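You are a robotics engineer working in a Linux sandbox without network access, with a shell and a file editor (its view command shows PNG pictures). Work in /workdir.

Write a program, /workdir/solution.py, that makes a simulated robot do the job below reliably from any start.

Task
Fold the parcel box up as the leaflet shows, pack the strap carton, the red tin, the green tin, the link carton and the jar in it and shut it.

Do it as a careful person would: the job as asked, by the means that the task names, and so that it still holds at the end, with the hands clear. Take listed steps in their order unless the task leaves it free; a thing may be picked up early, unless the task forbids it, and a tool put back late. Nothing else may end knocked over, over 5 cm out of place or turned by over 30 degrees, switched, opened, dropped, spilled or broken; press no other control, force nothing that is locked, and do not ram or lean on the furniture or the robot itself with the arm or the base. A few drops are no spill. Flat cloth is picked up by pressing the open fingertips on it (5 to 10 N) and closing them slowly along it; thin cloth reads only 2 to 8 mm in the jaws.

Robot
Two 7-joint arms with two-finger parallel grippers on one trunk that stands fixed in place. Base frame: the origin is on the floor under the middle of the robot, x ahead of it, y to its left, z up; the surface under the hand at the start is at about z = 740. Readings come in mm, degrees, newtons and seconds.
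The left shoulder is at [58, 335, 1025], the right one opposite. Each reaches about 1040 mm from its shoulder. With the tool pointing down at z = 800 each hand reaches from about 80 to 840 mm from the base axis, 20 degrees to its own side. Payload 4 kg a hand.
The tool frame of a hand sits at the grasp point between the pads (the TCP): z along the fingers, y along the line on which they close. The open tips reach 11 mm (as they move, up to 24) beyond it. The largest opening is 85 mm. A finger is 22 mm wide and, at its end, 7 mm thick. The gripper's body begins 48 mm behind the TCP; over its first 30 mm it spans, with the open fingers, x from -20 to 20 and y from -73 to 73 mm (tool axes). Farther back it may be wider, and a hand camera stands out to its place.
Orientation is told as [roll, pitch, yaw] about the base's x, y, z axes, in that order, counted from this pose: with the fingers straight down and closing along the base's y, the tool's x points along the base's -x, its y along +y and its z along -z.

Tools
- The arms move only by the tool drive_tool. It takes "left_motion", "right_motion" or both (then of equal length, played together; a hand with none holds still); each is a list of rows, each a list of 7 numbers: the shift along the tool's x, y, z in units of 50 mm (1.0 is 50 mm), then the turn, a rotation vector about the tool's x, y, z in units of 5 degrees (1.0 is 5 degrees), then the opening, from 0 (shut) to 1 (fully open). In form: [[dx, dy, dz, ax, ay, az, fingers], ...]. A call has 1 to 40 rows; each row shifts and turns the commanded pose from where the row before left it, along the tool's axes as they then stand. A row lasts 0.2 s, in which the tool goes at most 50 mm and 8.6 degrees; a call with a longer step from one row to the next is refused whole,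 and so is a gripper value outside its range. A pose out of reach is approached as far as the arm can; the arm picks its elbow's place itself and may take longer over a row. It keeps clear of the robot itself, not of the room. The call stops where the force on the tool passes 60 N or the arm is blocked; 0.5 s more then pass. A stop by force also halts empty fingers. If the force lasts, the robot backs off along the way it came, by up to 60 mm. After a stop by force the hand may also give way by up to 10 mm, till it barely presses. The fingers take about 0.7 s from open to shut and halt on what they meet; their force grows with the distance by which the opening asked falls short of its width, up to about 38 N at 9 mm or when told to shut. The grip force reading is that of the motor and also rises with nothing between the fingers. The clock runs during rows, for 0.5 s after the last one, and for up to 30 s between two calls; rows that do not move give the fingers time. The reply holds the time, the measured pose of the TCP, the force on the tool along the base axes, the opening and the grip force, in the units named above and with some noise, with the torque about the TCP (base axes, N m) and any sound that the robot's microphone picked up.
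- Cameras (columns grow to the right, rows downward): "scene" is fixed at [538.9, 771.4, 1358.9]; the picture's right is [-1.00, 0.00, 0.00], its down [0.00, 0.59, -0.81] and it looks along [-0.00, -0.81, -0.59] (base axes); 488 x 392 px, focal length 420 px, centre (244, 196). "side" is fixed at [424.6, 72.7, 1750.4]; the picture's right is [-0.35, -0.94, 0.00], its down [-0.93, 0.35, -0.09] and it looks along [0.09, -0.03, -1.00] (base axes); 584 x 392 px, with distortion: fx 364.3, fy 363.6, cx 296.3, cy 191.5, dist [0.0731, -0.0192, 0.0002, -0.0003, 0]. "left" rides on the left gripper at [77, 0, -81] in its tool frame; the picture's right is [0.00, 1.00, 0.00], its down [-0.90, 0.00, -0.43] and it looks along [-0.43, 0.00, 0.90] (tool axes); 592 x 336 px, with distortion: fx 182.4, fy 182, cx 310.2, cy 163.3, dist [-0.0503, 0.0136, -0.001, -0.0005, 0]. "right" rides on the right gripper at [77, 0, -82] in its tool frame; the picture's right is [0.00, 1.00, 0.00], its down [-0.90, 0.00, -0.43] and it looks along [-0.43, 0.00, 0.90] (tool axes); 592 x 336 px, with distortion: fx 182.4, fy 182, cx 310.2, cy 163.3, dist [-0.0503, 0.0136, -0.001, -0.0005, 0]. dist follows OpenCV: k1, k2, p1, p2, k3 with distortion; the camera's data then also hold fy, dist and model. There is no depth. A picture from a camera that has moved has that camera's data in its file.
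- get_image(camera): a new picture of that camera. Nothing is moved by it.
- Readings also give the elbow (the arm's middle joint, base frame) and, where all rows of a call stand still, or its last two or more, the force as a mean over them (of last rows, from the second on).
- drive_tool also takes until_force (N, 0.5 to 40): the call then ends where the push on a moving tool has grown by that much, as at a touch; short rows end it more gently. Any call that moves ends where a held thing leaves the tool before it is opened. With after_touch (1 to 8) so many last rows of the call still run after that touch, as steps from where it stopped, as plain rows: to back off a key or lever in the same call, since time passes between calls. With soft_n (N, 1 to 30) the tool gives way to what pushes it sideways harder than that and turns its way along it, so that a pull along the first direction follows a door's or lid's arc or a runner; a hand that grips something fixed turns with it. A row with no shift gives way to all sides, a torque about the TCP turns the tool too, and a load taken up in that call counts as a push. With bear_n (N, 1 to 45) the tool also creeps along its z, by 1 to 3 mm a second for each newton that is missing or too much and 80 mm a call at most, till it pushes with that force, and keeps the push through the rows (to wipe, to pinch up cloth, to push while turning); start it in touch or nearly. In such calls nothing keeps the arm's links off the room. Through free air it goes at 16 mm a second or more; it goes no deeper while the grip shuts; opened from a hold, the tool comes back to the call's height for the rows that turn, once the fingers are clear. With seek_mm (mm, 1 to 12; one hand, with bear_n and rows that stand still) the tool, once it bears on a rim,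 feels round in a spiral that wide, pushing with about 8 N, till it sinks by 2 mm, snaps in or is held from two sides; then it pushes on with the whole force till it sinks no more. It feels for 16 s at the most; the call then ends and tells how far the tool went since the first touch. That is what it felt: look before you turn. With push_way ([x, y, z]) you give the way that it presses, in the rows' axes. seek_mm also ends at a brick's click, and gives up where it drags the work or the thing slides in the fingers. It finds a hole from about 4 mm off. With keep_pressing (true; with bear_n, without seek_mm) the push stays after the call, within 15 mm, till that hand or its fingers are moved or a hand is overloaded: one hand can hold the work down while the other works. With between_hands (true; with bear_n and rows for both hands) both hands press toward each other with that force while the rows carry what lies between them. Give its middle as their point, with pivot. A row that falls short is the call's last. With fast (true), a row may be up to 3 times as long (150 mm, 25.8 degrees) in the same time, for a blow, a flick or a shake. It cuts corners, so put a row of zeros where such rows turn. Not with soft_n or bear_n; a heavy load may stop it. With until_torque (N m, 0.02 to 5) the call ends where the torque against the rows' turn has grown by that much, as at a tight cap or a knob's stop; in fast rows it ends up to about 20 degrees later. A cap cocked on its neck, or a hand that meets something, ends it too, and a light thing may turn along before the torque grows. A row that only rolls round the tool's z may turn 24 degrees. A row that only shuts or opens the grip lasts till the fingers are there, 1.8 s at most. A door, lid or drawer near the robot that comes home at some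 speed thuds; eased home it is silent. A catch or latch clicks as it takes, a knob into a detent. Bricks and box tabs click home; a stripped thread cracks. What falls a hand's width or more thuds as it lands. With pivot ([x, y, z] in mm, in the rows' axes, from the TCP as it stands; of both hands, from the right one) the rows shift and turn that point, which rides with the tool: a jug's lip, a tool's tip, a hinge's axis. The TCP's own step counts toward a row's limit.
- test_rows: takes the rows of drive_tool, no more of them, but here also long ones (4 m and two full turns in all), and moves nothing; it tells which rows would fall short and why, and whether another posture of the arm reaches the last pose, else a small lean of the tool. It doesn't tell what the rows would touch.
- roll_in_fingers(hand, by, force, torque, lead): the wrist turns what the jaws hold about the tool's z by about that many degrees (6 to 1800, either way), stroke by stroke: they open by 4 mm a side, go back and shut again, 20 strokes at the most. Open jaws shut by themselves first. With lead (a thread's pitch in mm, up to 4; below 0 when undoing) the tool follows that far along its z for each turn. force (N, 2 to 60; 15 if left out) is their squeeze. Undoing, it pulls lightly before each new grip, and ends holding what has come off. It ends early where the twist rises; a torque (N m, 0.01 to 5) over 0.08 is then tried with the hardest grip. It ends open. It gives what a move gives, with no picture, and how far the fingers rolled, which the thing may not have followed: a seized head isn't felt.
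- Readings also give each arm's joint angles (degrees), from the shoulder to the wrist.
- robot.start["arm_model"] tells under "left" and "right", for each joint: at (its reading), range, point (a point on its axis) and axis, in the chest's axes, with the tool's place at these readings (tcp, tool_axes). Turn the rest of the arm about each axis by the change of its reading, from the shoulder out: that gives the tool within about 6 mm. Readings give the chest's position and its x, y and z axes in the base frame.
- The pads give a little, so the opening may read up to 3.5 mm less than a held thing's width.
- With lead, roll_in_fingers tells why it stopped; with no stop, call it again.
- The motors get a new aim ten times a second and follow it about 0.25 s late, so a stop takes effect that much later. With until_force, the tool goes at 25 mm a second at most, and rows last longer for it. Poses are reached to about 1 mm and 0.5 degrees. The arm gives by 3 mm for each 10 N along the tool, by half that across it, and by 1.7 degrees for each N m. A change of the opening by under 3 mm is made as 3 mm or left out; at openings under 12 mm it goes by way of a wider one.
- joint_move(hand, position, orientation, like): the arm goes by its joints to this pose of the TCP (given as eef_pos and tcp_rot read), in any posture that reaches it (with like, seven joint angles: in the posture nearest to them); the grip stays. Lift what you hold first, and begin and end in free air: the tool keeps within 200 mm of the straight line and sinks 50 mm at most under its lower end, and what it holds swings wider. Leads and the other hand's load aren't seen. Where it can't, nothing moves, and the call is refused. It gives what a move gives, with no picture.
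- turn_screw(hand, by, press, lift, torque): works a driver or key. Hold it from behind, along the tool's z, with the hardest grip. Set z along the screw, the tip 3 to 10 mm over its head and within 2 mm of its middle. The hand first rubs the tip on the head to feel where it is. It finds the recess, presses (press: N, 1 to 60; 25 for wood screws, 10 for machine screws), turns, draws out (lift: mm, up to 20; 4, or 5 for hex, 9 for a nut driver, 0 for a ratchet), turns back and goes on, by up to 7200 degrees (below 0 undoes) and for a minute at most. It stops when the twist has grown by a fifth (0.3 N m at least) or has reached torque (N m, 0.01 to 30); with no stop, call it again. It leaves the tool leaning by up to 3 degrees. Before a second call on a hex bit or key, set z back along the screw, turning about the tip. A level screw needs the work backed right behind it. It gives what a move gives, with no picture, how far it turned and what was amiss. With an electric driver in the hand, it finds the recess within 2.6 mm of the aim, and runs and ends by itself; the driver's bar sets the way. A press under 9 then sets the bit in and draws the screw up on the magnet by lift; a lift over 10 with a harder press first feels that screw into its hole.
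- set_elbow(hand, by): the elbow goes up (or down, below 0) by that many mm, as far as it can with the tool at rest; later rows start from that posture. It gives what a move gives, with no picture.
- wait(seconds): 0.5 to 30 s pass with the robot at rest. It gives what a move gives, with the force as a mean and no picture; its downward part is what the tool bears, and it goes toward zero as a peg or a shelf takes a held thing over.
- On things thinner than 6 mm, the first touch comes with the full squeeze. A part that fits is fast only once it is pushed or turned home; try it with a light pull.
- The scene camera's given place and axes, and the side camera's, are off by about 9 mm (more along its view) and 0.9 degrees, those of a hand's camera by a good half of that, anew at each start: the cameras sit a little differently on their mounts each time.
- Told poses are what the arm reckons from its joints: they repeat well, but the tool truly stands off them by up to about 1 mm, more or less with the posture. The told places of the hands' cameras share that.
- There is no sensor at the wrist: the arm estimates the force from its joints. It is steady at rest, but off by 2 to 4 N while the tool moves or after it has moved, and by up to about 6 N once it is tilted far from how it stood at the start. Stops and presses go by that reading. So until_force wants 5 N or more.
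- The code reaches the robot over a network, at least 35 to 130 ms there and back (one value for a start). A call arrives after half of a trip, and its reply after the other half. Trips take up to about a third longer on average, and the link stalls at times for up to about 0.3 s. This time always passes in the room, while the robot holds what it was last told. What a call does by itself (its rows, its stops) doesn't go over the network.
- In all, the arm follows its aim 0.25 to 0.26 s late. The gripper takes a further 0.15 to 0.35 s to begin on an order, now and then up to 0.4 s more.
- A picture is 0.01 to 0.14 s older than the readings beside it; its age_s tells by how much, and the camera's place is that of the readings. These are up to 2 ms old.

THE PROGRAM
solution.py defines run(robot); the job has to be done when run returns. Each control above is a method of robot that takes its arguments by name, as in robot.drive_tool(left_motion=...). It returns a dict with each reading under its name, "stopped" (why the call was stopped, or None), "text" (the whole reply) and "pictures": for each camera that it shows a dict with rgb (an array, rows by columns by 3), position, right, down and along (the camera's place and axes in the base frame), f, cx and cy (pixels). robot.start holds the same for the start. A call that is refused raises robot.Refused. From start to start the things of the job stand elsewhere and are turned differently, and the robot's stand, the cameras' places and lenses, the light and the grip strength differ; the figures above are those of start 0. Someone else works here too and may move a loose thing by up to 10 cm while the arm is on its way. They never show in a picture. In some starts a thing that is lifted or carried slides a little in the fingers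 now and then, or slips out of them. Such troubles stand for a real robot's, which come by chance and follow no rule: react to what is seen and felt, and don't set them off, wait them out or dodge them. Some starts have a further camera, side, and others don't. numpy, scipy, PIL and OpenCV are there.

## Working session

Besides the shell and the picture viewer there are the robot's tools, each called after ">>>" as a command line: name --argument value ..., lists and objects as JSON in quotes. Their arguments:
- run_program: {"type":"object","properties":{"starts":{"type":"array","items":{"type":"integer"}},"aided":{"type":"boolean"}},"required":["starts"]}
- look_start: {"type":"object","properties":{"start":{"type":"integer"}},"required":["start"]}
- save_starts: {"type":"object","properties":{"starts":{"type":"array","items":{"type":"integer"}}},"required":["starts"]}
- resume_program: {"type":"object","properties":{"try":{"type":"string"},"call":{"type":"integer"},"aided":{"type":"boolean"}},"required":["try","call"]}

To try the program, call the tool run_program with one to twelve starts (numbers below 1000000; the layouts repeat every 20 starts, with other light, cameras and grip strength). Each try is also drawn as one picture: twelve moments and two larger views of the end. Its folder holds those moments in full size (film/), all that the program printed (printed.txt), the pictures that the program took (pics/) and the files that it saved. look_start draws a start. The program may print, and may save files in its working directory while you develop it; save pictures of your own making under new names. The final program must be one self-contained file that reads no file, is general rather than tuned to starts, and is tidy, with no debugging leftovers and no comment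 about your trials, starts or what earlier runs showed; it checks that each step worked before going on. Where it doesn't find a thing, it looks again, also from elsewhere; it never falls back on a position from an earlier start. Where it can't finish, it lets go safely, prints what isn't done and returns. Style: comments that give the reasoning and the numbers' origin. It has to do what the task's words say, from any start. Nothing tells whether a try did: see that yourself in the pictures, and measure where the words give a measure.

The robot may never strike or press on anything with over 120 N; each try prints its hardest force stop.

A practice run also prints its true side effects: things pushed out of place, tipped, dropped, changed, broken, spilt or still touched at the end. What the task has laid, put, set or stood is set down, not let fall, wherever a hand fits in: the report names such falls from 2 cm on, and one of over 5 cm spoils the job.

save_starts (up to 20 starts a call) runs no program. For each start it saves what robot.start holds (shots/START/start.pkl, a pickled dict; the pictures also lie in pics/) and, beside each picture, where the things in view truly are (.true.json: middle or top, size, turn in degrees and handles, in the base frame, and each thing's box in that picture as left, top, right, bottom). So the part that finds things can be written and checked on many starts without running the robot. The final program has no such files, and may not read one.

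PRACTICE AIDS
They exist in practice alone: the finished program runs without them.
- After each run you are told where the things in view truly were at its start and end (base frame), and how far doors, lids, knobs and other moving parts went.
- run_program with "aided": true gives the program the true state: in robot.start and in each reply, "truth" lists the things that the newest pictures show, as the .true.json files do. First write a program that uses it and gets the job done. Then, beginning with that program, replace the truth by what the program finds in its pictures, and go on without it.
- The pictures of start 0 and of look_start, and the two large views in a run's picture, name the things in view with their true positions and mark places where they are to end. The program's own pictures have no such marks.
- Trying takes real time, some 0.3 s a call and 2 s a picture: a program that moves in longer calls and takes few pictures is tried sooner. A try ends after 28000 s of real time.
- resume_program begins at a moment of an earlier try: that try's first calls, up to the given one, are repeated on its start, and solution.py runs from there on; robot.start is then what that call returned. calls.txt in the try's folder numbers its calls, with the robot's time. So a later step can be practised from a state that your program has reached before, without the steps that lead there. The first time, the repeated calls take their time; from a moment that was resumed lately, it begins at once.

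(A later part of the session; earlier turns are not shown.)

```bash
cd /workdir/w; sed -n 100,140p p/c_things.py; cat p/e_fold.py
```

```text
        return foot, yaw

    def evidence(self, view, grid, box, others):
        """1 where its body's colour shows, and -1 where card or bare table does.

        Grey tells nothing where it may belong to one of the other things, given as solids.
        """
        points = grid.points()
        warmth, tint, _ = view.colours(points)
        (coolest, warmest), (low, high) = self.hue
        own = (warmth > coolest) & (warmth < warmest) & (tint > low) & (tint < high)
        if self.hue is not GREY:                     # a tin's dial belongs to it; grey also rims the whole box
            own = binary_fill_holes(own)
        evidence = np.where(own, 1, np.where(np.logical_or(*view.kinds(points)), -1, -0.2))
        unknown = np.isnan(warmth) | (view.shadow(others, grid) > 0) & (np.abs(tint) < GREY[1][1])
        return np.where(unknown, 0, evidence).astype(np.float32)

    def trace(self, views, spot, box, others):
        """How it lies, in whatever way, by its outline in pictures from all round a spot.

        Gives its middle and axes, or None if what is there has another shape.
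        """
        table, best = box.origin[2], (-np.inf, spot)
        for z in range(10, 71, 10):                  # the pictures agree on the plane through its middle
            grid = Grid((*spot[:2], table + z), 45, 1.5)
            score = sum(self.evidence(view, grid, box, others) for view in views)
            score = cv2.GaussianBlur(score, (0, 0), self.width / 6)
            if score.max() > best[0]:
                best = (score.max(), grid.place(*np.unravel_index(np.argmax(score), score.shape)))
        start, seen = best[1], []
        grid, eyes = Grid(start, 0.8 * self.length + 30, 1.25), [view.eye for view in views]
        for view, eye in zip(views, eyes):           # card that stands between it and the camera may hide it
            screens = [solid for solid, (R, t) in zip(box.solids(), box.panels())
                       if ((eye - t) @ R[:, 2]) * ((start - t) @ R[:, 2]) < 0]
            evidence = self.evidence(view, grid, box, others)
            seen.append(np.where(view.shadow(screens, grid) & (evidence < 0), 0, evidence))
        seen = np.array(seen)

        def outlines(middle, axes):
            return np.array([grid.draw([cast(self.solid(middle, axes), eye, grid.z)]) for eye in eyes])



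# ---------------------------------------------------------------------------------------------
# Folding.
# ---------------------------------------------------------------------------------------------
# A crease that is held at an angle for 6 s comes to rest at 0.6 of it.
SETTLE, KEEP = 6.5, 0.6
GIVE = 9.0                               # arms and card give: a crease bends that much less than asked
HALF_X, HALF_Y = 11.0, 7.0               # the shut fingertips' half size along the tool's x and y
STIFFNESS = 3.0                          # N for each mm that the tool is asked into a thing


def lowest(pose):
    """How far the fingertips' lowest corner lies under their middle."""
    return HALF_X * abs(pose.axes[2, 0]) + (HALF_Y + pose.gap / 2) * abs(pose.axes[2, 1])


def standing(pose):
    """The pose raised so that its lowest corner is where its middle was."""
    return pose.but(Z * lowest(pose))


class Folder(Eyes):
    """The steps of the leaflet."""

    drawn = 0.0

    def attempt(self, what, step, *arguments, tries=TRIES):
        """Runs a step until it reports that it worked. After a hitch the box is looked at afresh."""
        self.doubts, self.outlooks, lost = {}, across(20), False
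        for number in range(tries):
            try:
                if lost:
                    self.locate()
                    lost = False
                if step(*arguments, number):
                    return
            except (Hitch, self.rig.robot.Refused) as hitch:
                print(f"{what}: {hitch}")
                lost = True
        raise Hitch(f"{what} did not work")

    def begin(self, frame, waiting):
        """Takes the working hand to where it waits, clear of the place that the other will hold."""
        self.withdraw(frame.other)
        self.travel(frame.hand, waiting)

    def hold(self, hand, pose, force, bias=(0, 0, 0), height=None):
        """Sets a hand on the card and presses. bias loads it against the push that is to come."""
        pose = standing(pose)
        self.travel(hand, pose.but(Z * 5), height)
        self.rig.move(hand, pose.but(-Z * force / STIFFNESS), step=3, still=3)
        # A leaning hand is softer, so the rest of the way goes by the force that the first part gave.
        scale = force / max(self.rig.force(hand)[2], force / 2)
        self.rig.move(hand, pose.but(bias - Z * scale * force / STIFFNESS), step=3, still=2)
        if self.rig.force(hand)[2] < 0.4 * force:
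            raise Hitch("the holding hand found nothing to press on")
        self.drawn = float(np.linalg.norm(bias))     # till that push comes, the card has gone along

    def reaching_lean(self, frame, x, y):
        """The least lean toward its own side with which a hand reaches a spot on the table."""
        return next((tilt for tilt in range(0, 22, 2)
                     if self.rig.span(frame.hand, frame.pose(x, y, 0, 0, (tilt, 0))) < FARTHEST), 22)

    def pusher(self, frame, crease, outward, lean=0.0, flank=False):
        """Poses of the shut fingers by where their face is: how far out from a crease, and how high.

        The face is a finger's back, which takes least room but has a ledge 6 mm from the tip, or
        else the flat flank. The fingers lean in a little, so that this face meets the table.
        """
        camera = outward if flank else 0 if outward % 180 else frame.ahead

        def at(out, z):
            x, y, _ = np.array([*crease, 0]) + level(outward) * (out + (HALF_X if flank else HALF_Y))
            return standing(frame.pose(x, y, z, camera, (1, outward + 180), (lean, 0)))
        return at

    def lift_edge(self, hand, at, depth, way, push, number):
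        """Lifts a flat panel's edge along a way, given as (out, z, share of the push), and lets it down again.

        No finger gets under 3 mm card, but friction lifts an edge that is pushed inward, with push N.
        Tells whether the edge was still felt at the top.
        """
        outward, start = at(1, 0).tip - at(0, 0).tip, depth + self.drawn + 6 + 3 * (number % 3)
        self.travel(hand, at(start + 2, 6))
        self.rig.move(hand, at(start, -5), step=3, still=1)
        self.rig.move(hand, at(depth - 12, -5), step=4, still=2)
        preload = 12 * float(np.clip((push + 2 * number) / max(self.rig.force(hand) @ outward, 1), 1, push / 11))
        self.rig.move(hand, at(depth - preload, -4), step=4, still=1)
        self.rig.move(hand, *[at(out - preload * share, z) for out, z, share in way], step=4.5, still=1)
        felt = self.rig.lag(hand) @ outward > 2.5
        self.rig.wait(4)
        top = way[-1][1]
        self.rig.move(hand, at(depth - 6, top + 4), at(depth + 14, top - 4), step=10)
        return felt

    def bend_panel(self, hand, at, depth, angle):
        """Gets under a panel that stands off the table, bends it to an angle and lets it set."""
        arm, scale = 0.72 * depth, depth / WALL
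        self.rig.move(hand, at(depth + 8, 5), step=12)
        self.rig.move(hand, at(depth - 2, 6), at(30.5 * scale, 17 * scale), at(15.5 * scale, 25 * scale),
                      *[at(arm * cosd(a) - 1.5 * sind(a), 1.5 + arm * sind(a) + 1.5 * cosd(a))
                        for a in np.linspace(90, angle, 6)], step=4.5)
        self.rig.wait(SETTLE)
        self.rig.move(hand, at(0, depth), at(20, depth + 15), step=10)

    def crease(self, hand, name, at, depth, angle, number):
        """Folds a side, a wing or the flap while the other hand holds."""
        self.doubts[name] = (0, 120)
        if self.box.angles.get(name, 0) < 15:
            # Lifted to about 50 degrees, it springs back to about 25. The flap has the longest crease.
            self.lift_edge(hand, at, depth, [(depth * cosd(a), 0.3 + (depth - 7) * sind(a) + min(a / 3, 2), 1 - a / 120)
                                             for a in range(4, 49, 4)], 24 if name == "flap" else 19, number)
        else:
            self.travel(hand, at(depth + 8, depth))
        self.bend_panel(hand, at, depth, angle)
        self.box.angles[name] = KEEP * (angle - GIVE)

    def freest(self, frame, spots):
        """The first of some spots for the fingers that has room around it, else the one with most."""
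        room = self.room.clearance([frame.point(*spot) for spot in spots])
        return spots[int(np.argmax(np.minimum(room, 30)))]

    def hold_across(self, frame, x, y, bias=0.0):
        """The other hand presses with two fingertips, so that the card can't turn, leaning out of the way."""
        self.hold(frame.other, frame.pose(x, y, CARD, 0, (25, 180), gap=51), 34, bias * level(frame.way(0)))

    def fold_side(self, side, number):
        """Beyond about 140 degrees the ears meet the flat walls and bend back, so the side stops there."""
        if number:                                   # something may have been put in the fingers' way
            self.map_room()
        frame, name = Frame(self.box, side), ("side", side)
        _, y = self.freest(frame, [(165, y) for y in (0, -15, 15, -30, 30, -45, 45)])
        self.begin(frame, frame.pose(175, y, 130, frame.ahead))
        self.hold_across(frame, -45, y)
        self.crease(frame.hand, name, self.pusher(frame, (SIDE_X, y), 0), WALL, 160, number)
        self.doubts.update({(ear, side): (-45, 6) for ear in ("front ear", "back ear")})
        self.locate()
        return self.box.angles[name] > 75

    def fold_ears(self, side, number):
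        """The ears stand upright on the side; the fingers sweep each of them round, inward.

        They push low down and flat on: higher up they would tip the side in and jam the ear on the card.
        """
        frame = Frame(self.box, side)
        names = {-1: ("front ear", side), 1: ("back ear", side)}
        self.doubts = {**{name: (-45, 120) for name in names.values()}, ("side", side): (60, 105)}
        self.begin(frame, frame.pose(175, 0, 130, frame.ahead))
        self.hold_across(frame, -45, 0)
        for end, name in names.items():
            now = self.box.angles.get(name, 0)
            if now > 70:
                continue

            def at(a, z=8.0):
                along, behind = np.array([-sind(a), end * cosd(a)]), np.array([cosd(a), end * sind(a)])
                x, y = [SIDE_X, end * EAR_Y] + 36 * along + (HALF_X + CARD / 2) * behind
                return frame.pose(x, y, z, end * max(a, 0) + 180 * (end * sind(frame.ahead) < 0))
            first = min(now, -15) - 25               # the side's fold leaves the ears bent outward
            self.travel(frame.hand, at(first, 60), 70)
            self.descend(frame.hand, at(first))
            self.rig.move(frame.hand, *[at(a) for a in np.linspace(first, 145, 20)], step=9)
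            self.rig.wait(SETTLE)
            self.rig.move(frame.hand, *[at(a) for a in range(130, 69, -15)], at(70, 70), step=12)
            self.box.angles[name] = 87
        # The ears' sweep leaves the side leaning out; it stays where it is pushed, within a few degrees.
        square = self.pusher(frame, (SIDE_X, 0), 0)
        self.travel(frame.hand, square(25, 28), 70)
        self.rig.move(frame.hand, square(-0.5, 28), step=4, still=4)
        self.rig.move(frame.hand, square(25, 28), step=12)
        self.locate()
        return min(self.box.angles[name] for name in names.values()) > 65

    def plan_slide(self, ideal, spots, supported):
        """The best place near the ideal x to which the box slides without touching anything.

        spots need room for the fingers there, and the supported points must be on the table.
        """
        box, room = self.box, self.room
        rim = box.carry(RIM_PANEL, RIM_PLACE)
        rim = box.local(rim[rim[:, 2] < self.table + 30][::3])
        askew = wrap(2 * (box.yaw + 90)) / 2
        options = []
        for turn in np.linspace(0, -askew, 1 + int(abs(askew) / 4)):
            for dx in range(-200, 201, 10):
                for dy in range(-140, 141, 20):
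                    goal = box.but(shift=(dx, dy), turn=turn)
                    cost = (abs(goal.origin[0] - ideal) + 0.5 * abs(goal.origin[1]) + 3 * abs(askew + turn)
                            + 0.15 * np.hypot(dx, dy) + 20 * bool(dx or dy or turn)
                            + 20 * max(0, 15 - room.inside(goal.world([*supported, *spots])).min())
                            + 10 * max(0, 30 - room.clearance(goal.world(spots)).min())
                            + 2 * max(0, 35 - room.clearance(goal.world(rim)).min()))
                    options.append((cost, dx, dy, turn))
        # What already lies close to the card may stay so, but mustn't come closer.
        least = np.minimum(room.clearance(box.world(rim)) - 2, 8)
        for _, dx, dy, turn in sorted(options):
            way = [box.but(shift=(dx * t, dy * t), turn=turn * t).world(rim) for t in np.linspace(1, 0, 12, False)]
            if all(np.all(room.clearance(points) >= least) for points in way):
                return box.but(shift=(dx, dy), turn=turn)
        return box

    def wall_grip(self, goal, places=(10, -20, 35)):
        """A hand to take the box by a side wall to another place or tilt, and its pose at each share of the way."""
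        start, tilts = self.box, [box.angles.get("base", 0) for box in (self.box, goal)]
        shares = np.linspace(0, 1, 12)

        def frame(hand, t):
            return Frame.of(start.but(shift=(goal.origin - start.origin) * t, turn=(goal.yaw - start.yaw) * t), hand)

        def grip(hand, y, plumb, t, gap=0.0):
            """The hand tips along with the box, and stands plumb at one share of the way."""
            tilt, upright = np.interp((t, plumb), (0, 1), tilts)
            spot = Y * BASE_Y + turned(X, -tilt) @ (SIDE_X, y - BASE_Y, 22)
            return frame(hand, t).pose(*spot, frame(hand, t).ahead, (tilt - upright, 90), gap=gap)

        def merit(hand, y, plumb):
            """The outer finger needs room all the way, and the arm must reach; the one on the box's side does best."""
            room = self.room.clearance([frame(hand, t).point(SIDE_X + 20, y) for t in shares])
            spans = np.array([self.rig.span(hand, grip(hand, y, plumb, t)) for t in shares])
            return (min(room.min(), 26) - np.abs(spans - np.clip(spans, NEAREST + 15, FARTHEST)).max()
                    + 0.02 * (SIGN[hand] * (start.origin[1] + goal.origin[1]) / 2 - abs(y - places[0]))
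                    - abs(plumb - 0.5))
        best = max(product(HANDS, places, np.linspace(0, 1, 9)), key=lambda choice: merit(*choice))
        return best[0], partial(grip, *best)

    def take_wall(self, hand, grip):
        self.travel(hand, grip(0, 36).but(Z * 38))
        self.descend(hand, grip(0, 36))
        self.rig.move(hand, grip(0), still=4)

    def move_box(self, goal):
        hand, grip = self.wall_grip(goal)
        self.withdraw(OTHER[hand])
        self.take_wall(hand, grip)
        self.rig.move(hand, *map(grip, np.linspace(0.1, 1, 10)), step=10, still=1)
        self.rig.move(hand, grip(1, 30), still=4)
        self.box = goal
        self.locate()

    def slide(self, ideal, spots, supported):
        """Slides the box to where the next steps are in reach."""
        self.map_room()
        goal = self.plan_slide(ideal, np.array(spots, float), np.array(supported, float))
        if np.linalg.norm(goal.origin - self.box.origin) > 5 or abs(goal.yaw - self.box.yaw) > 2:
            self.move_box(goal)
        return np.linalg.norm(self.box.origin - goal.origin) < 20

    def facing(self):
        """Whether the front wall is toward the robot."""
        return sind(self.box.yaw) < 0

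    def place_for_front(self, number):
        return self.slide(440 if self.facing() else 490, [(0, -182, 0)],
                          [(x, y, 0) for x in (-80, 80) for y in (-145, 110)]) or number

    def place_for_lid(self, number):
        return self.slide(410 if self.facing() else 560, [(-153, 189, 0), (153, 189, 0), (-40, 292, 0), (40, 292, 0)],
                          [(x, y, 0) for x in (-100, 100) for y in (-60, 260)]) or number

    def roll_front(self, frame):
        """Rolls the front wall, its top and the inner wall over the ears, and stays on the inner wall."""
        hand, lean = frame.hand, self.reaching_lean(frame, 0, -180)
        at = self.pusher(frame, (0, -BASE_Y), 270, lean, flank=True)
        self.begin(frame, at(105, 130))
        self.hold(frame.other, frame.pose(-15, 52, CARD, -30, (30, 150)), 30, -10 * level(frame.way(90)))
        if self.box.angles.get("front", 0) < 25:
            # A first lift curls the card, so that its edge then meets the fingers 15 mm from their tip.
            curl = [(90, 12, 1), (86, 26, 1), (79, 34, 0.8), (71, 41, 0.7)]
            if not any(self.lift_edge(hand, at, -FRONT_EDGE - BASE_Y, curl, 19, number) for number in range(3)):
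                raise Hitch("the card's edge did not come up")
            self.rig.move(hand, at(98, 1), step=12)
            # The edge then rides on the fingers' face, up and over. Pushed lower down, the front
            # wall would go past upright and lever the sides apart.
            way = [at(88 * cosd(a) - 12, 88 * sind(a) - 4.5 - a / 12) for a in np.linspace(4, 75, 13)]
            way += [at(-8, 78), at(-26, 76), at(-40, 64)]
        else:
            # Once it has been rolled and let go, it stays curled, with its edge some 65 mm up.
            self.travel(hand, at(75, 50))
            way = [at(35, 58), at(10, 64), at(-12, 64), at(-30, 58)]
        self.rig.move(hand, *way, standing(frame.pose(0, -33, 47, 270, (max(12, lean), 0))), step=5)
        here = self.rig.aim[frame.other]
        self.rig.move(frame.other, here.but(8 * level(frame.way(90)) - 14 * here.axes[:, 2]), step=20)
        self.rig.move(frame.other, here.but(-60 * level(frame.way(0)) + 120 * Z))

    def lock_front(self, frame):
        """One hand squeezes both walls together, which sets the tabs over their slots; the other presses."""
        def pinch(y, z, gap):
            return frame.pose(-62, y, z, 180, (12, 180), gap=gap)

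        def finger(x, y, z):
            return frame.pose(x, y, z, 270, (12, 0))
        # The inner finger first comes down close to the fold, which squares the narrow top and pushes
        # the ears down. Else the inner wall would bend over them and leave the tabs too high.
        self.travel(frame.other, pinch(-65.5, 62, 23))
        self.rig.move(frame.other, pinch(-65.5, 36, 23), step=3, still=2)
        self.rig.move(frame.hand, finger(0, -28, 36), finger(0, -26, 19), step=4)
        # The squeeze needs the lever of the wall's edge, and follows that edge down its arc.
        self.rig.move(frame.other, pinch(-62, 50, 30), pinch(-53, 50, 54), pinch(-53, 20, 54), step=8)
        self.rig.move(frame.other, pinch(-56, 14, 43), pinch(-59, 9, 32), pinch(-61, 8, 25), step=2, still=1)
        # The tabs may dig into the base on their way. With the base held down, the rising grip draws them clear.
        self.rig.move(frame.hand, finger(0, -22, 12), finger(0, -22, -9), step=6)
        self.rig.move(frame.other, pinch(-64, 9, 14), pinch(-65, 9, 0), step=2, still=4)
        for z in (14, 19, 24, 29):
            if self.rig.gap(frame.other) > 12.5:
                self.rig.move(frame.other, pinch(-65, z, 0), step=2, still=5)
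        self.rig.move(frame.other, pinch(-65, 9, 0), step=3)
        self.rig.move(frame.hand, finger(0, -24, 80), finger(35, -64, 80), step=15)
        self.hold(frame.hand, finger(35, -64, 47), 35, height=80)
        self.rig.move(frame.other, pinch(-65, 2, 0), step=3)
        self.rig.move(frame.other, pinch(-65, 9, 40), still=5)
        self.rig.move(frame.other, pinch(-65, 110, 40))

    def fold_front(self, number):
        if number and self.box.angles.get("front", 0) < 25:
            self.place_for_front(number)
        frame = Frame.of(self.box, self.nearer_hand(-120))
        self.doubts = {"front": (0, 90)}
        pressed = self.box.angles.get("front", 0) > 80
        if pressed:                                  # it stands, but a tab has not been heard to take
            self.withdraw(frame.other)
            for x in (58, -58):
                self.hold(frame.hand, frame.pose(x, -64, 46, 0), 38, height=70)
                self.lift(frame.hand)
        else:
            self.rig.clicks = 0
            self.roll_front(frame)
            self.lock_front(frame)
            self.box.angles["front"] = 90 if self.rig.clicks else 50
        self.locate()
        if self.box.angles["front"] > 80 and (self.rig.clicks >= 2 or pressed):
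            # Left free in later fits, a leaning wall would pass for a shifted box.
            self.locked = dict.fromkeys(["front", *(("side", side) for side in SIDES)], 89.5)
            self.box.angles.update(self.locked)
        return bool(self.locked)

    def lid_frame(self):
        """The frame of the hand that is nearer to the flap, and where along the flap it works."""
        frame = Frame.of(self.box, self.nearer_hand(FLAP_Y))
        x = next((x for x in (0, 20, 40) if not self.reaching_lean(frame, x, 292)), 55)
        return frame, x, self.reaching_lean(frame, x, 292)

    def crease_back(self, number):
        """One hand holds the back wall down while the other tips the base up, to break that crease in.

        A crease is softer once it has been bent. Lifted by the lid, the lid's own might give first.
        """
        if number:
            self.tip_box(False)
            self.place_for_lid(number)
        self.doubts.update(back=(0, 45), base=(0, 45))
        hand, grip = self.wall_grip(self.box.but({"base": 54}), (-20, 0))
        frame = Frame.of(self.box, hand)
        self.begin(frame, grip(0, 36).but(Z * 110))
        self.hold(frame.other, frame.pose(0, BASE_Y + 15, CARD, 0, (26, 180), (8, 90)), 36)
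        self.take_wall(hand, grip)
        self.rig.move(hand, *map(grip, np.linspace(0.1, 1, 10)), step=8)
        self.rig.wait(SETTLE)
        self.rig.move(hand, *map(grip, (0.9, 0.8, 0.7, 0.6, 0.5)), step=10)
        self.lift(frame.other)
        self.rig.move(frame.other, self.rig.aim[frame.other].but(z=self.table + 140))
        self.rig.move(hand, *map(grip, (0.4, 0.3, 0.2, 0.1, 0)), step=10, still=1)
        self.rig.move(hand, grip(0, 30), still=4)
        self.box.angles.update(back=23, lid=0)
        self.ceiling = 150.0
        self.locate()
        return self.box.angles["back"] > 12

    def raise_back(self, number):
        """Gets behind the lid's far edge and pushes the back wall upright."""
        if not self.tip_box(False):
            return False
        self.doubts.update(back=(0, 90), lid=(-9, 45))
        frame, x, lean = self.lid_frame()
        self.begin(frame, frame.pose(x, FLAP_Y, self.ceiling, 90, (lean, 0)))
        self.hold(frame.other, frame.pose(x - 10, -25, CARD, 0, (25, 180)), 30)
        self.swing_lid(frame, x, lean, 15, LID + TUCK)     # the lid's own crease springs by that much
        self.locate()
        return self.box.angles["back"] > 35

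    def tipped(self):
        return self.box.angles.get("base", 0) > 12

    def tip_box(self, over, number=0):
        """Tips the box over onto its back wall, or back onto its base. It rests in either pose."""
        self.doubts["base"] = (0, 60)
        if self.tipped() != over:
            self.ceiling = 215.0
            # Under the weight of the raised base the back wall's crease opens by 4 degrees.
            back = self.box.angles["back"] + (-4 if over else 4)
            self.move_box(self.box.but({"back": back, "base": over * back}))
        if not self.tipped():
            self.box.angles["base"] = 0
        self.ceiling = 150.0 if self.tipped() else 215.0
        return self.tipped() == over

    def lay_lid(self, number):
        """Only on the table can the lid be held for a fold, so the box is tipped back for the wings and the flap."""
        if not self.tip_box(True):
            raise Hitch("the box did not stay on its back wall")
        if number:
            self.place_for_lid(number)

    def fold_wing(self, side, number):
        self.lay_lid(number)
        frame, name = Frame(self.box, side), ("wing", side)
        self.outlooks = across(150)
        _, y = self.freest(frame, [(153, y) for y in (189, 178, 200, 168, 210)])
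        self.begin(frame, frame.pose(165, y, 130, frame.ahead))
        self.hold_across(frame, -30, y, 5)
        self.crease(frame.hand, name, self.pusher(frame, (WING_X, y), 0), TUCK, 162 + 3 * number, number)
        self.locate()
        return self.box.angles[name] > 84

    def fold_flap(self, number):
        """The flap is left short of square: its spring against the front wall keeps the lid shut."""
        self.lay_lid(number)
        frame, x, lean = self.lid_frame()
        at = self.pusher(frame, (x, FLAP_Y), 90, lean, flank=True)
        self.outlooks = across(FLAP_Y + 60 * sind(self.box.yaw))     # the camera then stands over the crease
        self.begin(frame, at(TUCK + 7, 130))
        self.hold(frame.other, frame.pose(x - 10, 145, CARD, 20, (30, 200)), 42, 8 * level(frame.way(90)))
        self.crease(frame.hand, "flap", at, TUCK, 114 + 2 * number, number)
        self.locate()
        return self.box.angles["flap"] > 58

    def hold_corner(self, frame):
        """The other hand presses on a front corner, where the lid and its wings pass it."""
        self.hold(frame.other, frame.pose(-110, -61, 40.5, 180, (20, 180)), 22)

    @staticmethod
    def on_lid(back, lid, out=LID):
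        """y and z of the point on the lid's outer face that lies out mm from its crease."""
        both = back + lid
        return (BASE_Y + WALL * cosd(back) + out * cosd(both) + CARD / 2 * sind(both),
                CARD / 2 + WALL * sind(back) + out * sind(both) - CARD / 2 * cosd(both))

    def swing_lid(self, frame, x, lean, lid, edge=LID):
        """Pushes the back wall upright and the lid on to an angle, lets both set and eases off."""
        def at(y, z):
            # The camera's side of the fingers is straight for 70 mm, so the lid's edge slides along it.
            return frame.pose(x, y + HALF_X, z, 90, (1.5, 270), (lean, 0))
        now = self.box.angles["back"], self.box.angles["lid"]
        y, z = self.on_lid(*now, edge)
        self.travel(frame.hand, at(min(y + 28, BASE_Y + WALL + edge + 12), max(z - 40, 8)))
        # The fingers rise faster than the lid's edge: friction then pulls the lid straight, not crooked.
        way = [at(y, z - below) for back, below in zip(np.linspace(now[0], 90, 7), np.linspace(36, 10, 7))
               for y, z in [self.on_lid(back, now[1] + 6, edge)] if z - below > 8]
        over = [at(*self.on_lid(90, a, edge - 12)) for a in sorted({25, 45, lid}) if now[1] + 10 < a <= lid]
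        self.rig.move(frame.hand, *way, *over, step=8)
        self.rig.wait(SETTLE)
        self.box.angles.update(back=KEEP * 90, lid=KEEP * lid)
        away = [at(*self.on_lid(back, KEEP * lid, edge - 12)) for back in (85, 70, 55, 42)]
        self.rig.move(frame.hand, *over[-2::-1], *away, away[-1].but(z=self.table + self.ceiling), step=10)

    def fold(self):
        for side in SIDES:
            self.attempt("folding a side", self.fold_side, side)
        for side in SIDES[::-1]:
            self.attempt("folding two ears", self.fold_ears, side)
        self.attempt("sliding the box", self.place_for_front)
        self.attempt("folding the front", self.fold_front)
        self.attempt("sliding the box", self.place_for_lid)
        self.attempt("creasing the back wall", self.crease_back)
        self.attempt("raising the back wall", self.raise_back)
        for side in SIDES:
            self.attempt("folding a wing", self.fold_wing, side)
        self.attempt("folding the flap", self.fold_flap)
        self.attempt("standing the box on its base", self.tip_box, False)
```

```bash
cd /workdir/w; cat p/f_pack.py
```

```text
# ---------------------------------------------------------------------------------------------
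# Packing and shutting.
# ---------------------------------------------------------------------------------------------
BITE = 14.0                              # the fingertips go this far down from a standing thing's top
SQUEEZE = 12.0                           # asked that much narrower than a thing, the grip is at its hardest
CARRY = 58.0                             # a carried thing's foot: 13 mm over the walls, in case it slides
HOVER = 75.0                             # the fingertips' height for a close look
PITCHES = (0, -15, 15, -30, 30)          # of a hand that takes a tilted thing, or lays it down


def cheapest(options):
    return min(options, key=lambda option: option[0])


def astride(tip, camera, pitch, gap):
    """A hand that is pitched about the line on which its fingers close."""
    return Pose(tip, camera, pitch * level(camera), gap)


def hull(pose):
    """Points on the lowest faces of the fingers, of their links, of the gripper's body and of the camera."""
    tips = tip_length(pose.gap)
    points = [(x, s * (pose.gap / 2 + out), tips - up) for x in np.linspace(-11, 11, 5) for s in SIDES
              for out, up in ((0, 0), (6, 0), (13, 6), (13, 20), (15, 34), (24, 45))]
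    points += [(x, y, -48) for x in (-20, 20) for y in np.linspace(-73, 73, 7)]
    points += [(x, y, -70) for x in (-35, 50, 75, 100) for y in (-30, 0, 30)]
    return pose.tcp + np.array(points) @ pose.axes.T


def headroom(pose, obstacles):
    """How close a hand passes to any of some points on its way straight down to a pose."""
    apart = hull(pose)[:, None] - obstacles
    apart[..., 2] = np.maximum(apart[..., 2], 0)
    return np.linalg.norm(apart, axis=-1).min()


def sight(pose, point, obstacles):
    """How close the hand camera's line of sight to a point passes to any of some points above that one."""
    ray = pose.tcp + pose.axes @ [CAMERA_OUT, 0, tip_length(0) - CAMERA_UP] - point
    apart = obstacles[obstacles[:, 2] > point[2] + 10] - point
    return np.linalg.norm(apart - np.outer(np.clip(apart @ ray / (ray @ ray), 0, 1), ray), axis=1).min()


class Packer(Folder):
    """Packs the things and shuts the lid."""

    def __init__(self, rig):
        super().__init__(rig)
        self.views, self.overviews = [], 0
        self.packed = {}                             # the solids of the things in the box, in its frame
        self.handled = {}                            # where the fingers last had to do with a thing
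        self.place = None                            # where in the box the thing in hand is to go
        self.tried = []                              # thing, hand and axes of each grip at a fallen thing

    def overview(self):
        """Pictures of the table all round the box; each time they are taken from somewhat other places."""
        self.views, self.overviews = [], self.overviews + 1
        aside = self.overviews % 3 - 1
        for hand in HANDS:
            self.withdraw(OTHER[hand])
            # From this height the fingertips clear the standing leaflets, which are 265 mm high.
            self.views += [self.look(hand, (x, SIGN[hand] * (y - 50 * abs(aside))),
                                     SIGN[hand] * (camera + 40 * aside), 400)
                           for x, y, camera in ((300, 260, 0), (620, 300, -45), (700, 220, 45))]
        self.room = Room(self.views, self.box)

    def look_in(self, hand):
        """A picture from over the box, which also brings the box's place up to date."""
        self.withdraw(OTHER[hand])
        view = self.look(hand, self.box.world((0, -20, 0)), 0, self.ceiling + CAMERA_UP)
        box, share = self.read([view])
        if share > 0.9:
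            self.box = box
        else:
            self.locate()
        return view

    def free_place(self, thing):
        """A thing's place in the box, moved aside if one that was packed before lies within 6 mm of it."""
        def cost(shift):
            overlap = max([thing.inset(solid - (*thing.place + shift, 0), thing.turn).max() + 6
                           for solid in self.packed.values()] + [0])
            return 3 * overlap + np.linalg.norm(shift)
        return thing.place + min((np.array([x, y]) for x in range(-8, 9, 2) for y in range(-8, 9, 2)), key=cost)

    def in_box(self, thing, hand):
        """The middle and axes of a thing that stands in its place, else None."""
        view = self.look_in(hand)
        misfit, foot, yaw = thing.spot(view, self.box.world((*self.place, CARD)), 30, alone=False)
        return thing.upright(foot, yaw) if misfit < 1 and self.settled(thing, *thing.upright(foot, yaw)) else None

    def settled(self, thing, middle, axes, slack=0.0):
        """Whether a thing lies flat on the box's floor, near enough to its place to leave room for the others."""
        *spot, z = self.box.local(middle)
        aslant = (thing.length - thing.width) / 2 * abs(axes[:, 0] @ level(self.box.yaw + thing.turn + 90))
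        return (max(np.linalg.norm(spot - self.place), aslant) < 8 + slack and thing.askew(axes) < 15
                and z - thing.extent(axes, Z) / 2 < CARD + 8)

    def find(self, thing, afresh):
        """Where a thing stands on the table, as well as the overview tells."""
        for again in range(3):
            if again or afresh or not self.views:
                self.overview()
            misfit, foot, yaw = cheapest(thing.spot(view, np.array([*view.eye[:2], self.table]), 340)
                                         for view in self.views)
            if misfit < 0.75:                        # stricter than the close look: there is more to mistake
                return foot, yaw
        raise Hitch("it was not found")

    def track(self, thing, number):
        """Looks all round the place where a thing was last handled for how it lies now, else gives None."""
        last, others = self.handled[thing], [self.box.world(solid) for solid in self.packed.values()]
        self.overview()
        hand, turn = "left" if last[1] > 0 else "right", 20 * (number % 3 - 1)
        self.withdraw(OTHER[hand])
        grid = Grid((*last[:2], self.table + 20), 300, 2.0)
        evidence = thing.evidence(self.look(hand, last, 2 * turn, 400), grid, self.box, others)
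        # A patch of its colour and size stands out; one that has fallen seldom gets further than 100 mm.
        small, large = (cv2.GaussianBlur(evidence, (0, 0), thing.width / part) for part in (8, 2.5))
        score = small - 0.5 * large - np.linalg.norm(grid.points() - last, axis=-1) / 400
        score[self.room.inside(grid.points()) < 0] = -9
        obstacles = self.obstacles()
        for _ in range(3):
            spot = grid.place(*np.unravel_index(np.argmax(score), score.shape))
            score[np.linalg.norm(grid.points() - spot, axis=-1) < 35] = -9
            hand, views = "left" if spot[1] > 0 else "right", []
            self.withdraw(OTHER[hand])
            for camera in range(turn - 150, 171, 60):
                pose = self.rig.in_reach(hand, Pose(spot + Z * HOVER, camera, gap=80))
                if headroom(pose, obstacles) > 12 and self.room.clearance(hull(pose), tall=True).min() > 15:
                    self.rig.fly(hand, pose, self.table + self.ceiling, still=3)
                    views.append(self.picture(hand))
            if len(views) > 1 and (lying := thing.trace(views, spot, self.box, others)):
                return lying
        return None

    def obstacles(self):
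        return np.concatenate([self.box.carry(RIM_PANEL, RIM_PLACE), *map(self.box.world, self.packed.values())])

    def berth(self, thing, flip, pitch, height, gap):
        """The hand with a thing in its place; height is that of the fingertips over the box's floor."""
        return astride(self.box.world((*self.place, CARD + height)), self.box.yaw + thing.turn + flip, pitch, gap)

    def awkwardness(self, hand, pose, obstacles):
        """What speaks against bringing a hand down to a pose: its reach, the wrist's roll, what is in its way."""
        spans = [self.rig.span(hand, pose.but(Z * z)) for z in (0, HOVER)]
        roll = abs(wrap(pose.camera - heading(pose.wrist - self.rig.shoulder[hand])))
        fingers = pose.tip + np.outer(SIDES, pose.axes[:, 1]) * (pose.gap / 2 + 10)
        room = headroom(pose, obstacles)
        return (20 * max(0, NEAREST - min(spans), max(spans) - FARTHEST) + 0.03 * roll + max(0, roll - 140)
                + 2 * max(0, 12 - room) + 40 * max(0, 5 - room) + max(0, 14 - self.room.clearance(fingers).min()) ** 2
                + 3 * max(0, 15 - self.room.clearance(hull(pose), tall=True).min()))

    def plan(self, thing, foot, yaw):
        """For a standing thing: the hand, the camera's heading at it, its flip in the box, and the pitch in both."""
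        obstacles, height, options = self.obstacles(), thing.height - BITE, []
        for hand in HANDS:
            for pitch in (0, -7, 7, -14, 14):
                put, flip = min((self.awkwardness(hand, self.berth(thing, flip, pitch, height, thing.width + 10),
                                                  obstacles), flip) for flip in (0, 180))
                for camera in range(0, 360, 15) if thing.round else (yaw, yaw + 180):
                    grip = astride(foot + Z * height, camera, pitch, thing.width + 24)
                    hidden = 3 * max(0, 30 - sight(grip.but(z=self.table + HOVER), foot + Z * thing.height, obstacles))
                    options.append((put + self.awkwardness(hand, grip, obstacles) + hidden + 2 * abs(pitch)
                                    + 30 * (SIGN[hand] * foot[1] < 0), hand, camera, flip, pitch))
        return min(options)[1:]

    def seize(self, hand, thing, grip, width):
        """Comes down astride a thing and grips it."""
        self.handled[thing] = grip.tip
        self.descend(hand, grip, 8)
        # Lying askew, it may turn in the grip till its narrowest side is between the fingers.
        narrowest = width if thing.round else min(width, thing.height)
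        self.rig.move(hand, grip.but(gap=width).opened(narrowest - SQUEEZE), still=6)
        if not self.holds(hand) or self.rig.gap(hand) > width + 4:
            raise Hitch("the fingers missed it")

    def holds(self, hand):
        """The pads give, so the gap may read up to 3.5 mm narrower than the thing."""
        return self.rig.gap(hand) > self.rig.aim[hand].gap + SQUEEZE - 5

    def pick(self, thing, foot, yaw):
        """Grips a thing that stands on the table, after a close look. Gives the hand and how it is to be put."""
        height = thing.height - BITE
        for _ in range(TRIES):
            hand, camera, flip, pitch = self.plan(thing, foot, yaw)
            self.withdraw(OTHER[hand])
            self.lift(hand)
            self.travel(hand, astride(foot + Z * HOVER, camera, pitch, thing.width + 24))
            self.rig.wait(0.5)
            view, expected = self.picture(hand), (foot, yaw)
            misfit, foot, yaw = thing.spot(view, foot, 130)
            if misfit > 1:
                raise Hitch("it is no longer where it was")
            foot, yaw = thing.measure(view, foot, yaw)
            turn = 0 if thing.round else wrap(2 * (yaw - expected[1])) / 2
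            if np.linalg.norm(foot - expected[0]) < 12 and abs(turn) < 12:
                break
        grip = astride(foot + Z * height, camera + turn, pitch, thing.width + 24)
        self.rig.move(hand, grip.but(z=foot[2] + thing.height + 30))
        self.seize(hand, thing, grip, thing.width)
        return hand, (flip, pitch, height, thing.width), height

    def grips(self, thing, middle, axes):
        """The ways to take hold of a thing as it lies: (what speaks against it, hand, pose, width)."""
        if not thing.round:                          # across its most level sides, but a long one not by its ends
            ways = sorted(axes.T[thing.length > 60:], key=lambda axis: abs(axis[2]))
            closings = [heading(axis) for axis in ways if abs(axis[2]) < abs(ways[0][2]) + 0.3]
        elif thing.askew(axes) > 15:                 # a tilted can has one level diameter
            closings = [heading(axes[:, 2]) + 90]
        else:
            closings = range(0, 180, 15)
        obstacles = self.obstacles()
        for hand, closing, side, pitch in product(HANDS, closings, (-90, 90), PITCHES):
            camera, width, options = closing + side, thing.extent(axes, level(closing)), []
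            # The fingertips go 2 mm past its middle, if need be a little to one side or less deep.
            for shift in np.array([(0, 0, 0), (-5, 0, 0), (5, 0, 0), (0, -3, 0), (0, 3, 0), (0, 0, 4), (0, 0, 7)]):
                grip = astride(middle + turned(Z, camera) @ shift - 2 * Z, camera, pitch, width + 12)
                cost = np.abs(shift) @ (1, 2, 2) + 0.2 * abs(pitch) + 3 * max(0, width - thing.width)
                options.append((cost + self.awkwardness(hand, grip, obstacles), hand, grip, width))
            cost, hand, grip, width = cheapest(options)
            # A grip that has failed would likely do so again.
            repeats = sum(old[:2] == (thing, hand) and np.abs(old[2] - grip.axes).max() < 0.2 for old in self.tried)
            yield cost + 40 * repeats, hand, grip, width

    def retrieve(self, thing, middle, axes):
        """Grips a thing as it lies. Pitched one way here and the other in the box, the hand turns it nearly flat."""
        obstacles, options = self.obstacles(), []
        for (cost, hand, grip, width), flip, pitch in product(self.grips(thing, middle, axes), (0, 180), PITCHES):
            turn = self.berth(thing, flip, pitch, 0, width).axes @ grip.axes.T
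            height = thing.extent(turn @ axes, Z) / 2 + (turn @ (grip.tip - middle))[2]
            askew = thing.askew(turn @ axes)         # let go under about 50 degrees, each thing lies down flat
            options.append((cost + askew + 10 * max(0, askew - 40) + 0.2 * abs(pitch),
                            hand, grip, (flip, pitch, height, width)))
        _, hand, grip, put = cheapest(
            (cost + self.awkwardness(hand, self.berth(thing, *put[:3], put[3] + 10), obstacles), hand, grip, put)
            for cost, hand, grip, put in sorted(options, key=lambda option: option[0])[:200])
        if headroom(grip, obstacles) < 3:
            self.draw_out(thing, middle, axes, obstacles)
            raise Hitch("there was no room for the fingers")
        self.tried.append((thing, hand, grip.axes))
        self.withdraw(OTHER[hand])
        self.lift(hand)
        self.travel(hand, grip.but(Z * (thing.extent(axes, Z) / 2 + 25)))
        self.seize(hand, thing, grip, put[3])
        return hand, put, max(grip.tip[2] - self.table, put[2])

    def draw_out(self, thing, middle, axes, obstacles):
        """Moves a thing that lies hard by the walls to where there is room, while the other hand holds the box."""
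        frame, solid = Frame(self.box, 1 if self.box.local(middle)[0] > 0 else -1), thing.solid(middle, axes)
        around = (obstacles - middle)[obstacles[:, 2] > middle[2], :2]
        way = max(map(level, range(0, 360, 10)), key=lambda way: np.linalg.norm(around - 25 * way[:2], axis=1).min())
        top = Pose(solid[solid[:, 2] > solid[:, 2].max() - 3].mean(0), frame.way(0))
        self.handled[thing] = middle
        self.begin(frame, top.but(z=self.table + self.ceiling))
        self.hold_corner(frame)
        if top.tip[2] > self.table + WALL + 8:       # it stands out over the walls, and is pushed from behind
            start, stroke = top.but(-38 * way, z=self.table + WALL + 5), 55 * way
            self.descend(frame.hand, start.but(z=top.tip[2] + 15))
        else:                                        # it is drawn along by the fingertips' friction
            self.descend(frame.hand, top.but(Z * 8))
            self.rig.move(frame.hand, top.but(-Z * 10), step=3, until_force=6)
            start, stroke = self.rig.pose(frame.hand).but(-Z * 6 / STIFFNESS), 25 * way
        self.rig.move(frame.hand, start, start.but(stroke), step=3)
        self.rig.move(frame.hand, start.but(stroke + Z * 40), step=10)

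    def carry(self, hand, goal, hang):
        """Takes what hangs that far under the fingertips to above a pose, low and round the open lid."""
        height = self.table + CARRY + hang

        def detour(pose):
            x, y, _ = self.box.local(pose.tip)
            wide = np.copysign(max(abs(x), WING_X + 75), x)
            corners = [(x, y, 0), (wide, y, 0), (wide, 0, 0)] if y > 40 and abs(x) + y > 190 else [(x, y, 0)]
            return [Pose([*self.box.world(corner)[:2], height], pose.camera, pose.lean, pose.gap) for corner in corners]
        if self.rig.aim[hand].tip[2] < height + 10:
            out = detour(self.rig.aim[hand])
            self.rig.move(hand, out[0], step=15, laden=True)
            self.rig.move(hand, *out, step=25, laden=True)
        back = detour(goal)[::-1]
        self.rig.fly(hand, back[0], self.rig.aim[hand].tip[2], step=25, laden=True)
        self.rig.move(hand, *back, step=25, still=3, laden=True)
        if not self.holds(hand):
            raise Hitch("it slipped out")

    def set_down(self, hand, goal):
        """Lowers a held thing till it stands, and lets go."""
        self.rig.move(hand, goal.but(z=self.rig.aim[hand].tip[2]), laden=True)
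        self.rig.move(hand, goal.but(-8 * Z), step=5, until_force=7, laden=True)
        here = self.rig.pose(hand)
        # One that slid in the fingers stands early too, but by less than any thing is high.
        if here.tip[2] > goal.tip[2] + 15:
            raise Hitch("it came down on something")
        here = here.opened(self.rig.gap(hand) + 12)
        self.rig.move(hand, here, still=5)
        self.rig.move(hand, here.but(z=self.table + HOVER + 20), step=15)

    def bring(self, thing, hand, put, hang):
        """Sets a held thing in its place. If that fails with it still in the fingers, it is put back."""
        source = self.rig.aim[hand]

        def goal():
            return self.berth(thing, *put).opened(source.gap)
        try:
            self.carry(hand, goal(), hang)
            # A picture from this close can't place the box, but it shows whether it is still there.
            box, share = self.read([self.picture(hand)])
            if share < 0.8 or np.linalg.norm(box.origin - self.box.origin) + 2 * abs(box.yaw - self.box.yaw) > 6:
                self.look_in(hand)
                self.withdraw(OTHER[hand])
                self.carry(hand, goal(), hang)
            self.set_down(hand, goal())
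        except Hitch:
            if self.holds(hand):
                self.carry(hand, source, hang)
                self.set_down(hand, source)
            raise
        finally:
            self.handled[thing] = self.rig.aim[hand].tip

    def stow(self, thing, number):
        """Finds a thing, takes it to its place and looks whether it is there."""
        self.place = self.free_place(thing)
        # Now and then the whole table is searched instead, in case something else was taken for it.
        lying = thing in self.handled and number % 4 and self.track(thing, number)
        if not (lying and self.settled(thing, *lying, slack=np.clip(3 * number - 6, 0, 12))):
            hand, put, hang = self.retrieve(thing, *lying) if lying else self.pick(thing, *self.find(thing, number))
            self.bring(thing, hand, put, hang)
            lying = self.in_box(thing, hand)
        if lying:
            self.packed[thing] = self.box.local(thing.solid(*lying))
        return bool(lying)

    def tilt_lid(self, frame):
        """Sets the crease between the back wall and the lid, which then rests at about 35 degrees."""
        lean = self.reaching_lean(frame, -15, 235)
        self.begin(frame, frame.pose(-15, 200, self.ceiling, 90, (lean, 0)))
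        self.hold_corner(frame)
        self.swing_lid(frame, -15, lean, 64)
        self.locate()

    @staticmethod
    def straddle(frame, front, back, z, lean=0.0):
        """The hand over the lid, by the y of both fingertips and the back one's height. A lean lowers the front one."""
        gap = (back - front) / cosd(lean)
        return frame.pose(0, (front + back) / 2, z - gap / 2 * sind(lean), 0, (lean, 270), gap=gap)

    def lower_lid(self, frame):
        """The back finger brings the lid down to about 25 degrees, with the front one before the flap."""
        def behind(back, lid, out):
            y, z = self.on_lid(back, lid, out)
            return self.straddle(frame, y - STROKE, y, z + 3)
        back, lid = self.box.angles["back"], self.box.angles["lid"]
        # The finger slides toward the crease as the lid comes down, so that the other passes the flap.
        way = [behind(back - 14, lid - 6, 112).but(z=behind(back, lid, 108).tip[2])]
        way += [behind(b, max(a, lid + 3), out) for b, a, out in (
            (back + 10, 38, 112), (80, 38, 110), (90, 40, 100), (90, 50, 88), (90, 60, 76), (90, 68, 66))]
        if self.ajar() < 25:                         # the flap stands on the front wall
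            way = [behind(90, 68, 66)]
        self.begin(frame, way[0].but(z=self.table + self.ceiling))
        self.hold_corner(frame)
        self.descend(frame.hand, way[0])
        self.rig.move(frame.hand, *way, step=8)

    def guide_flap(self, frame, deepest):
        """The front finger bends the flap in and guides it behind the wall like a shoehorn. Tells if it went in.

        As far as the arm reaches, the finger leans away from the flap's crease, which would jam on it.
        """
        lean = next((tilt for tilt in (12, 8, 4)
                     if self.rig.span(frame.hand, self.straddle(frame, deepest, 6, 72, tilt)) < FARTHEST + 8), 0)
        for front, z, share in ((-69, 72, 0), (-61, 72, 0.5), (deepest, 72, 1), (deepest, 62, 1),
                                (deepest - 4, 57, 0.67), (-69, 53, 0)):
            self.rig.move(frame.hand, self.straddle(frame, front, 6, z, share * lean), step=3, still=2)
        return self.rig.lag(frame.hand)[2] < 4       # inside, it holds the hand up by 2 mm; on the wall, by 6

    def tuck_flap(self, frame):
        """Shuts the lid with its flap behind the front wall, whose inner face is at y = -61."""
        def span(*place):
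            return self.straddle(frame, *place)
        self.lower_lid(frame)
        if any(self.guide_flap(frame, deepest) for deepest in (-51.5, -48, -55)):
            self.rig.move(frame.hand, span(-75, 6, 53), span(-75, 6, 44), step=3, until_force=15)
            # The lid creeps open until its wings have snapped past the back ears. That takes about
            # 8 N at its edge, so the finger goes there low enough to keep the flap in.
            self.rig.move(frame.hand, span(-75, 6, 57), span(-82, -42, 60), step=6, still=3)
            self.rig.move(frame.hand, span(-82, -42, 38), step=3, until_force=20)
            self.rig.wait(SETTLE)
        here = self.rig.aim[frame.hand]
        self.rig.move(frame.hand, here.but(Z * 20), here.but(z=self.table + 160), step=8)
        self.box.angles.update(back=88, lid=90)
        self.doubts["flap"] = (30, 120)
        self.locate()

    def press_lid(self, frame):
        """Presses the lid's edge home, a little past level."""
        self.withdraw(frame.other)
        self.travel(frame.hand, frame.pose(0, -45, 90, 0), 110)
        self.rig.move(frame.hand, frame.pose(0, -45, 43, 0), step=3, until_force=20)
        self.rig.wait(SETTLE)
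        self.rig.move(frame.hand, frame.pose(0, -45, 70, 0), step=4)
        self.box.angles.update(back=88, lid=92)
        self.locate()

    def ajar(self):
        """The lid's angle to the level. It is 15 degrees when the flap's edge stands on the front wall."""
        return 180 - self.box.angles["back"] - self.box.angles["lid"]

    def shut(self, number):
        self.doubts.update(back=(24, 96), lid=(-9, 99))
        self.outlooks = across(20) + [(250, 0, 0)]   # only a slanting view shows a lid that is ajar
        if self.box.angles["lid"] < 25:
            self.tilt_lid(Frame.of(self.box, self.nearer_hand()))
        if self.ajar() > 12:
            self.tuck_flap(Frame.of(self.box, self.nearer_hand()))
        if self.ajar() <= 12:
            self.press_lid(Frame.of(self.box, self.nearer_hand()))
        return self.ajar() < 6

    def place_for_packing(self, number):
        """The raised lid mustn't come to hang over a thing, or close beside it."""
        return self.slide(540, [(x, y, 0) for x in (-120, -60, 0, 60, 120) for y in (90, 130)],
                          [(x, y, 0) for x in (-100, 100) for y in (-60, 90)]) or number

    def pack(self):
        if self.box.origin[0] > 575:                 # the front wall is on the far side, at the end of the reach
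            self.attempt("sliding the box", self.place_for_packing)
        for thing in THINGS:
            # Getting back a thing that has slipped may take several goes.
            self.attempt("packing the " + thing.name, self.stow, thing, tries=2 * TRIES)
        self.attempt("shutting the lid", self.shut)


def run(robot):
    job = Packer(Rig(robot))
    stages = {"finding the blank": job.survey, "folding the box": job.fold, "packing and shutting it": job.pack}
    try:
        for stage in list(stages):
            stages[stage]()
            del stages[stage]
    except (Hitch, robot.Refused) as hitch:
        print(f"Gave up, since {hitch}. Not done: {', '.join(stages)}.")
    for hand in HANDS:
        try:
            job.withdraw(hand)
        except (Hitch, robot.Refused) as hitch:
            print(f"The {hand} hand could not be taken clear: {hitch}")
```

```bash
cd /workdir; ls runs | wc -l; find runs -name '*.png' -path '*pics*' | wc -l; cat > w/dark.py <<'E'
import glob,numpy as np,cv2,sys
from multiprocessing import Pool
def f(p):
    a=cv2.imread(p,cv2.IMREAD_REDUCED_COLOR_4)
    if a is None: return p,-1,-1,-1
    return p,np.median(a),np.percentile(a,95),np.mean(a.min(2)>248)
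if __name__=='__main__':
    fs=glob.glob('/workdir/runs/*/pics/*.png')
    with Pool(4) as P: R=P.map(f,fs,100)
    R.sort(key=lambda r:r[2])
    for r in R[:12]: print(r)
    R.sort(key=lambda r:r[1])
    print()
    for r in R[:12]: print(r)
    R.sort(key=lambda r:-r[3])
    print()
    for r in R[:8]: print(r)
E
time python3 w/dark.py; cat runs/140_start88/pics/000_scene.json
```

```text
219
11467
('/workdir/runs/140_start88/pics/000_scene.png', np.float64(9.0), np.float64(20.0), np.float64(0.0))
('/workdir/runs/130_start69/pics/450_right.png', np.float64(79.0), np.float64(122.0), np.float64(0.0))
('/workdir/runs/095_start51/pics/405_left.png', np.float64(82.0), np.float64(122.0), np.float64(0.0))
('/workdir/runs/087_start43/pics/361_right.png', np.float64(85.0), np.float64(123.0), np.float64(0.0))
('/workdir/runs/087_start43/pics/250_right.png', np.float64(87.0), np.float64(125.0), np.float64(0.0))
('/workdir/runs/075_start22/pics/356_right.png', np.float64(87.0), np.float64(127.0), np.float64(0.0))
('/workdir/runs/087_start43/pics/489_right.png', np.float64(90.0), np.float64(129.0), np.float64(0.0))
('/workdir/runs/087_start43/pics/485_right.png', np.float64(93.0), np.float64(130.0), np.float64(0.0))
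('/workdir/runs/087_start43/pics/470_right.png', np.float64(89.0), np.float64(130.0), np.float64(0.0))
('/workdir/runs/087_start43/pics/516_right.png', np.float64(89.0), np.float64(131.0), np.float64(0.0))
('/workdir/runs/087_start43/pics/503_right.png', np.float64(94.0), np.float64(131.0), np.float64(0.0))
('/workdir/runs/087_start43/pics/478_right.png', np.float64(91.0), np.float64(131.0), np.float64(0.0))

('/workdir/runs/140_start88/pics/000_scene.png', np.float64(9.0), np.float64(20.0), np.float64(0.0))
('/workdir/runs/004_start0/pics/024_left.png', np.float64(49.0), np.float64(143.0), np.float64(0.0))
('/workdir/runs/075_start22/pics/444_right.png', np.float64(68.0), np.float64(170.0), np.float64(0.0))
('/workdir/runs/130_start69/pics/477_right.png', np.float64(73.0), np.float64(150.0), np.float64(0.0))
('/workdir/runs/140_start85/pics/534_right.png', np.float64(74.0), np.float64(182.0), np.float64(0.0))
('/workdir/runs/080_start23/pics/541_left.png', np.float64(76.0), np.float64(140.0), np.float64(0.0))
('/workdir/runs/080_start29/pics/440_right.png', np.float64(77.0), np.float64(150.0), np.float64(0.0))
('/workdir/runs/102_start55/pics/494_right.png', np.float64(77.0), np.float64(173.0), np.float64(0.0))
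('/workdir/runs/085_start32/pics/477_right.png', np.float64(77.0), np.float64(178.0), np.float64(0.0))
('/workdir/runs/080_start23/pics/485_left.png', np.float64(78.0), np.float64(139.0), np.float64(0.0))
('/workdir/runs/130_start69/pics/450_right.png', np.float64(79.0), np.float64(122.0), np.float64(0.0))
('/workdir/runs/140_start84/pics/529_right.png', np.float64(79.0), np.float64(176.0), np.float64(0.0))

('/workdir/runs/128_start63/pics/997_right.png', np.float64(179.0), np.float64(255.0), np.float64(0.15275096525096524))
('/workdir/runs/126_start56/pics/696_right.png', np.float64(178.0), np.float64(255.0), np.float64(0.15033783783783783))
('/workdir/runs/102_start56/pics/644_right.png', np.float64(174.0), np.float64(255.0), np.float64(0.14832689832689833))
('/workdir/runs/126_start56/pics/1574_right.png', np.float64(173.0), np.float64(255.0), np.float64(0.14687902187902188))
('/workdir/runs/113_start56/pics/690_right.png', np.float64(174.0), np.float64(255.0), np.float64(0.14575289575289574))
('/workdir/runs/126_start56/pics/977_right.png', np.float64(171.0), np.float64(255.0), np.float64(0.14414414414414414))
('/workdir/runs/128_start63/pics/461_right.png', np.float64(173.0), np.float64(255.0), np.float64(0.14414414414414414))
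('/workdir/runs/112_start56/pics/566_right.png', np.float64(172.0), np.float64(255.0), np.float64(0.1435006435006435))
{"position": [143.1, 650.2, 1457.2], "right": [-0.9611, -0.2761, 0.0], "down": [-0.1776, 0.6182, -0.7657], "along": [0.2114, -0.7359, -0.6432], "f": 464.2, "cx": 244.0, "cy": 196.0, "age_s": 0.04}
real	0m41.994s
user	1m11.187s
sys	0m2.746s
```

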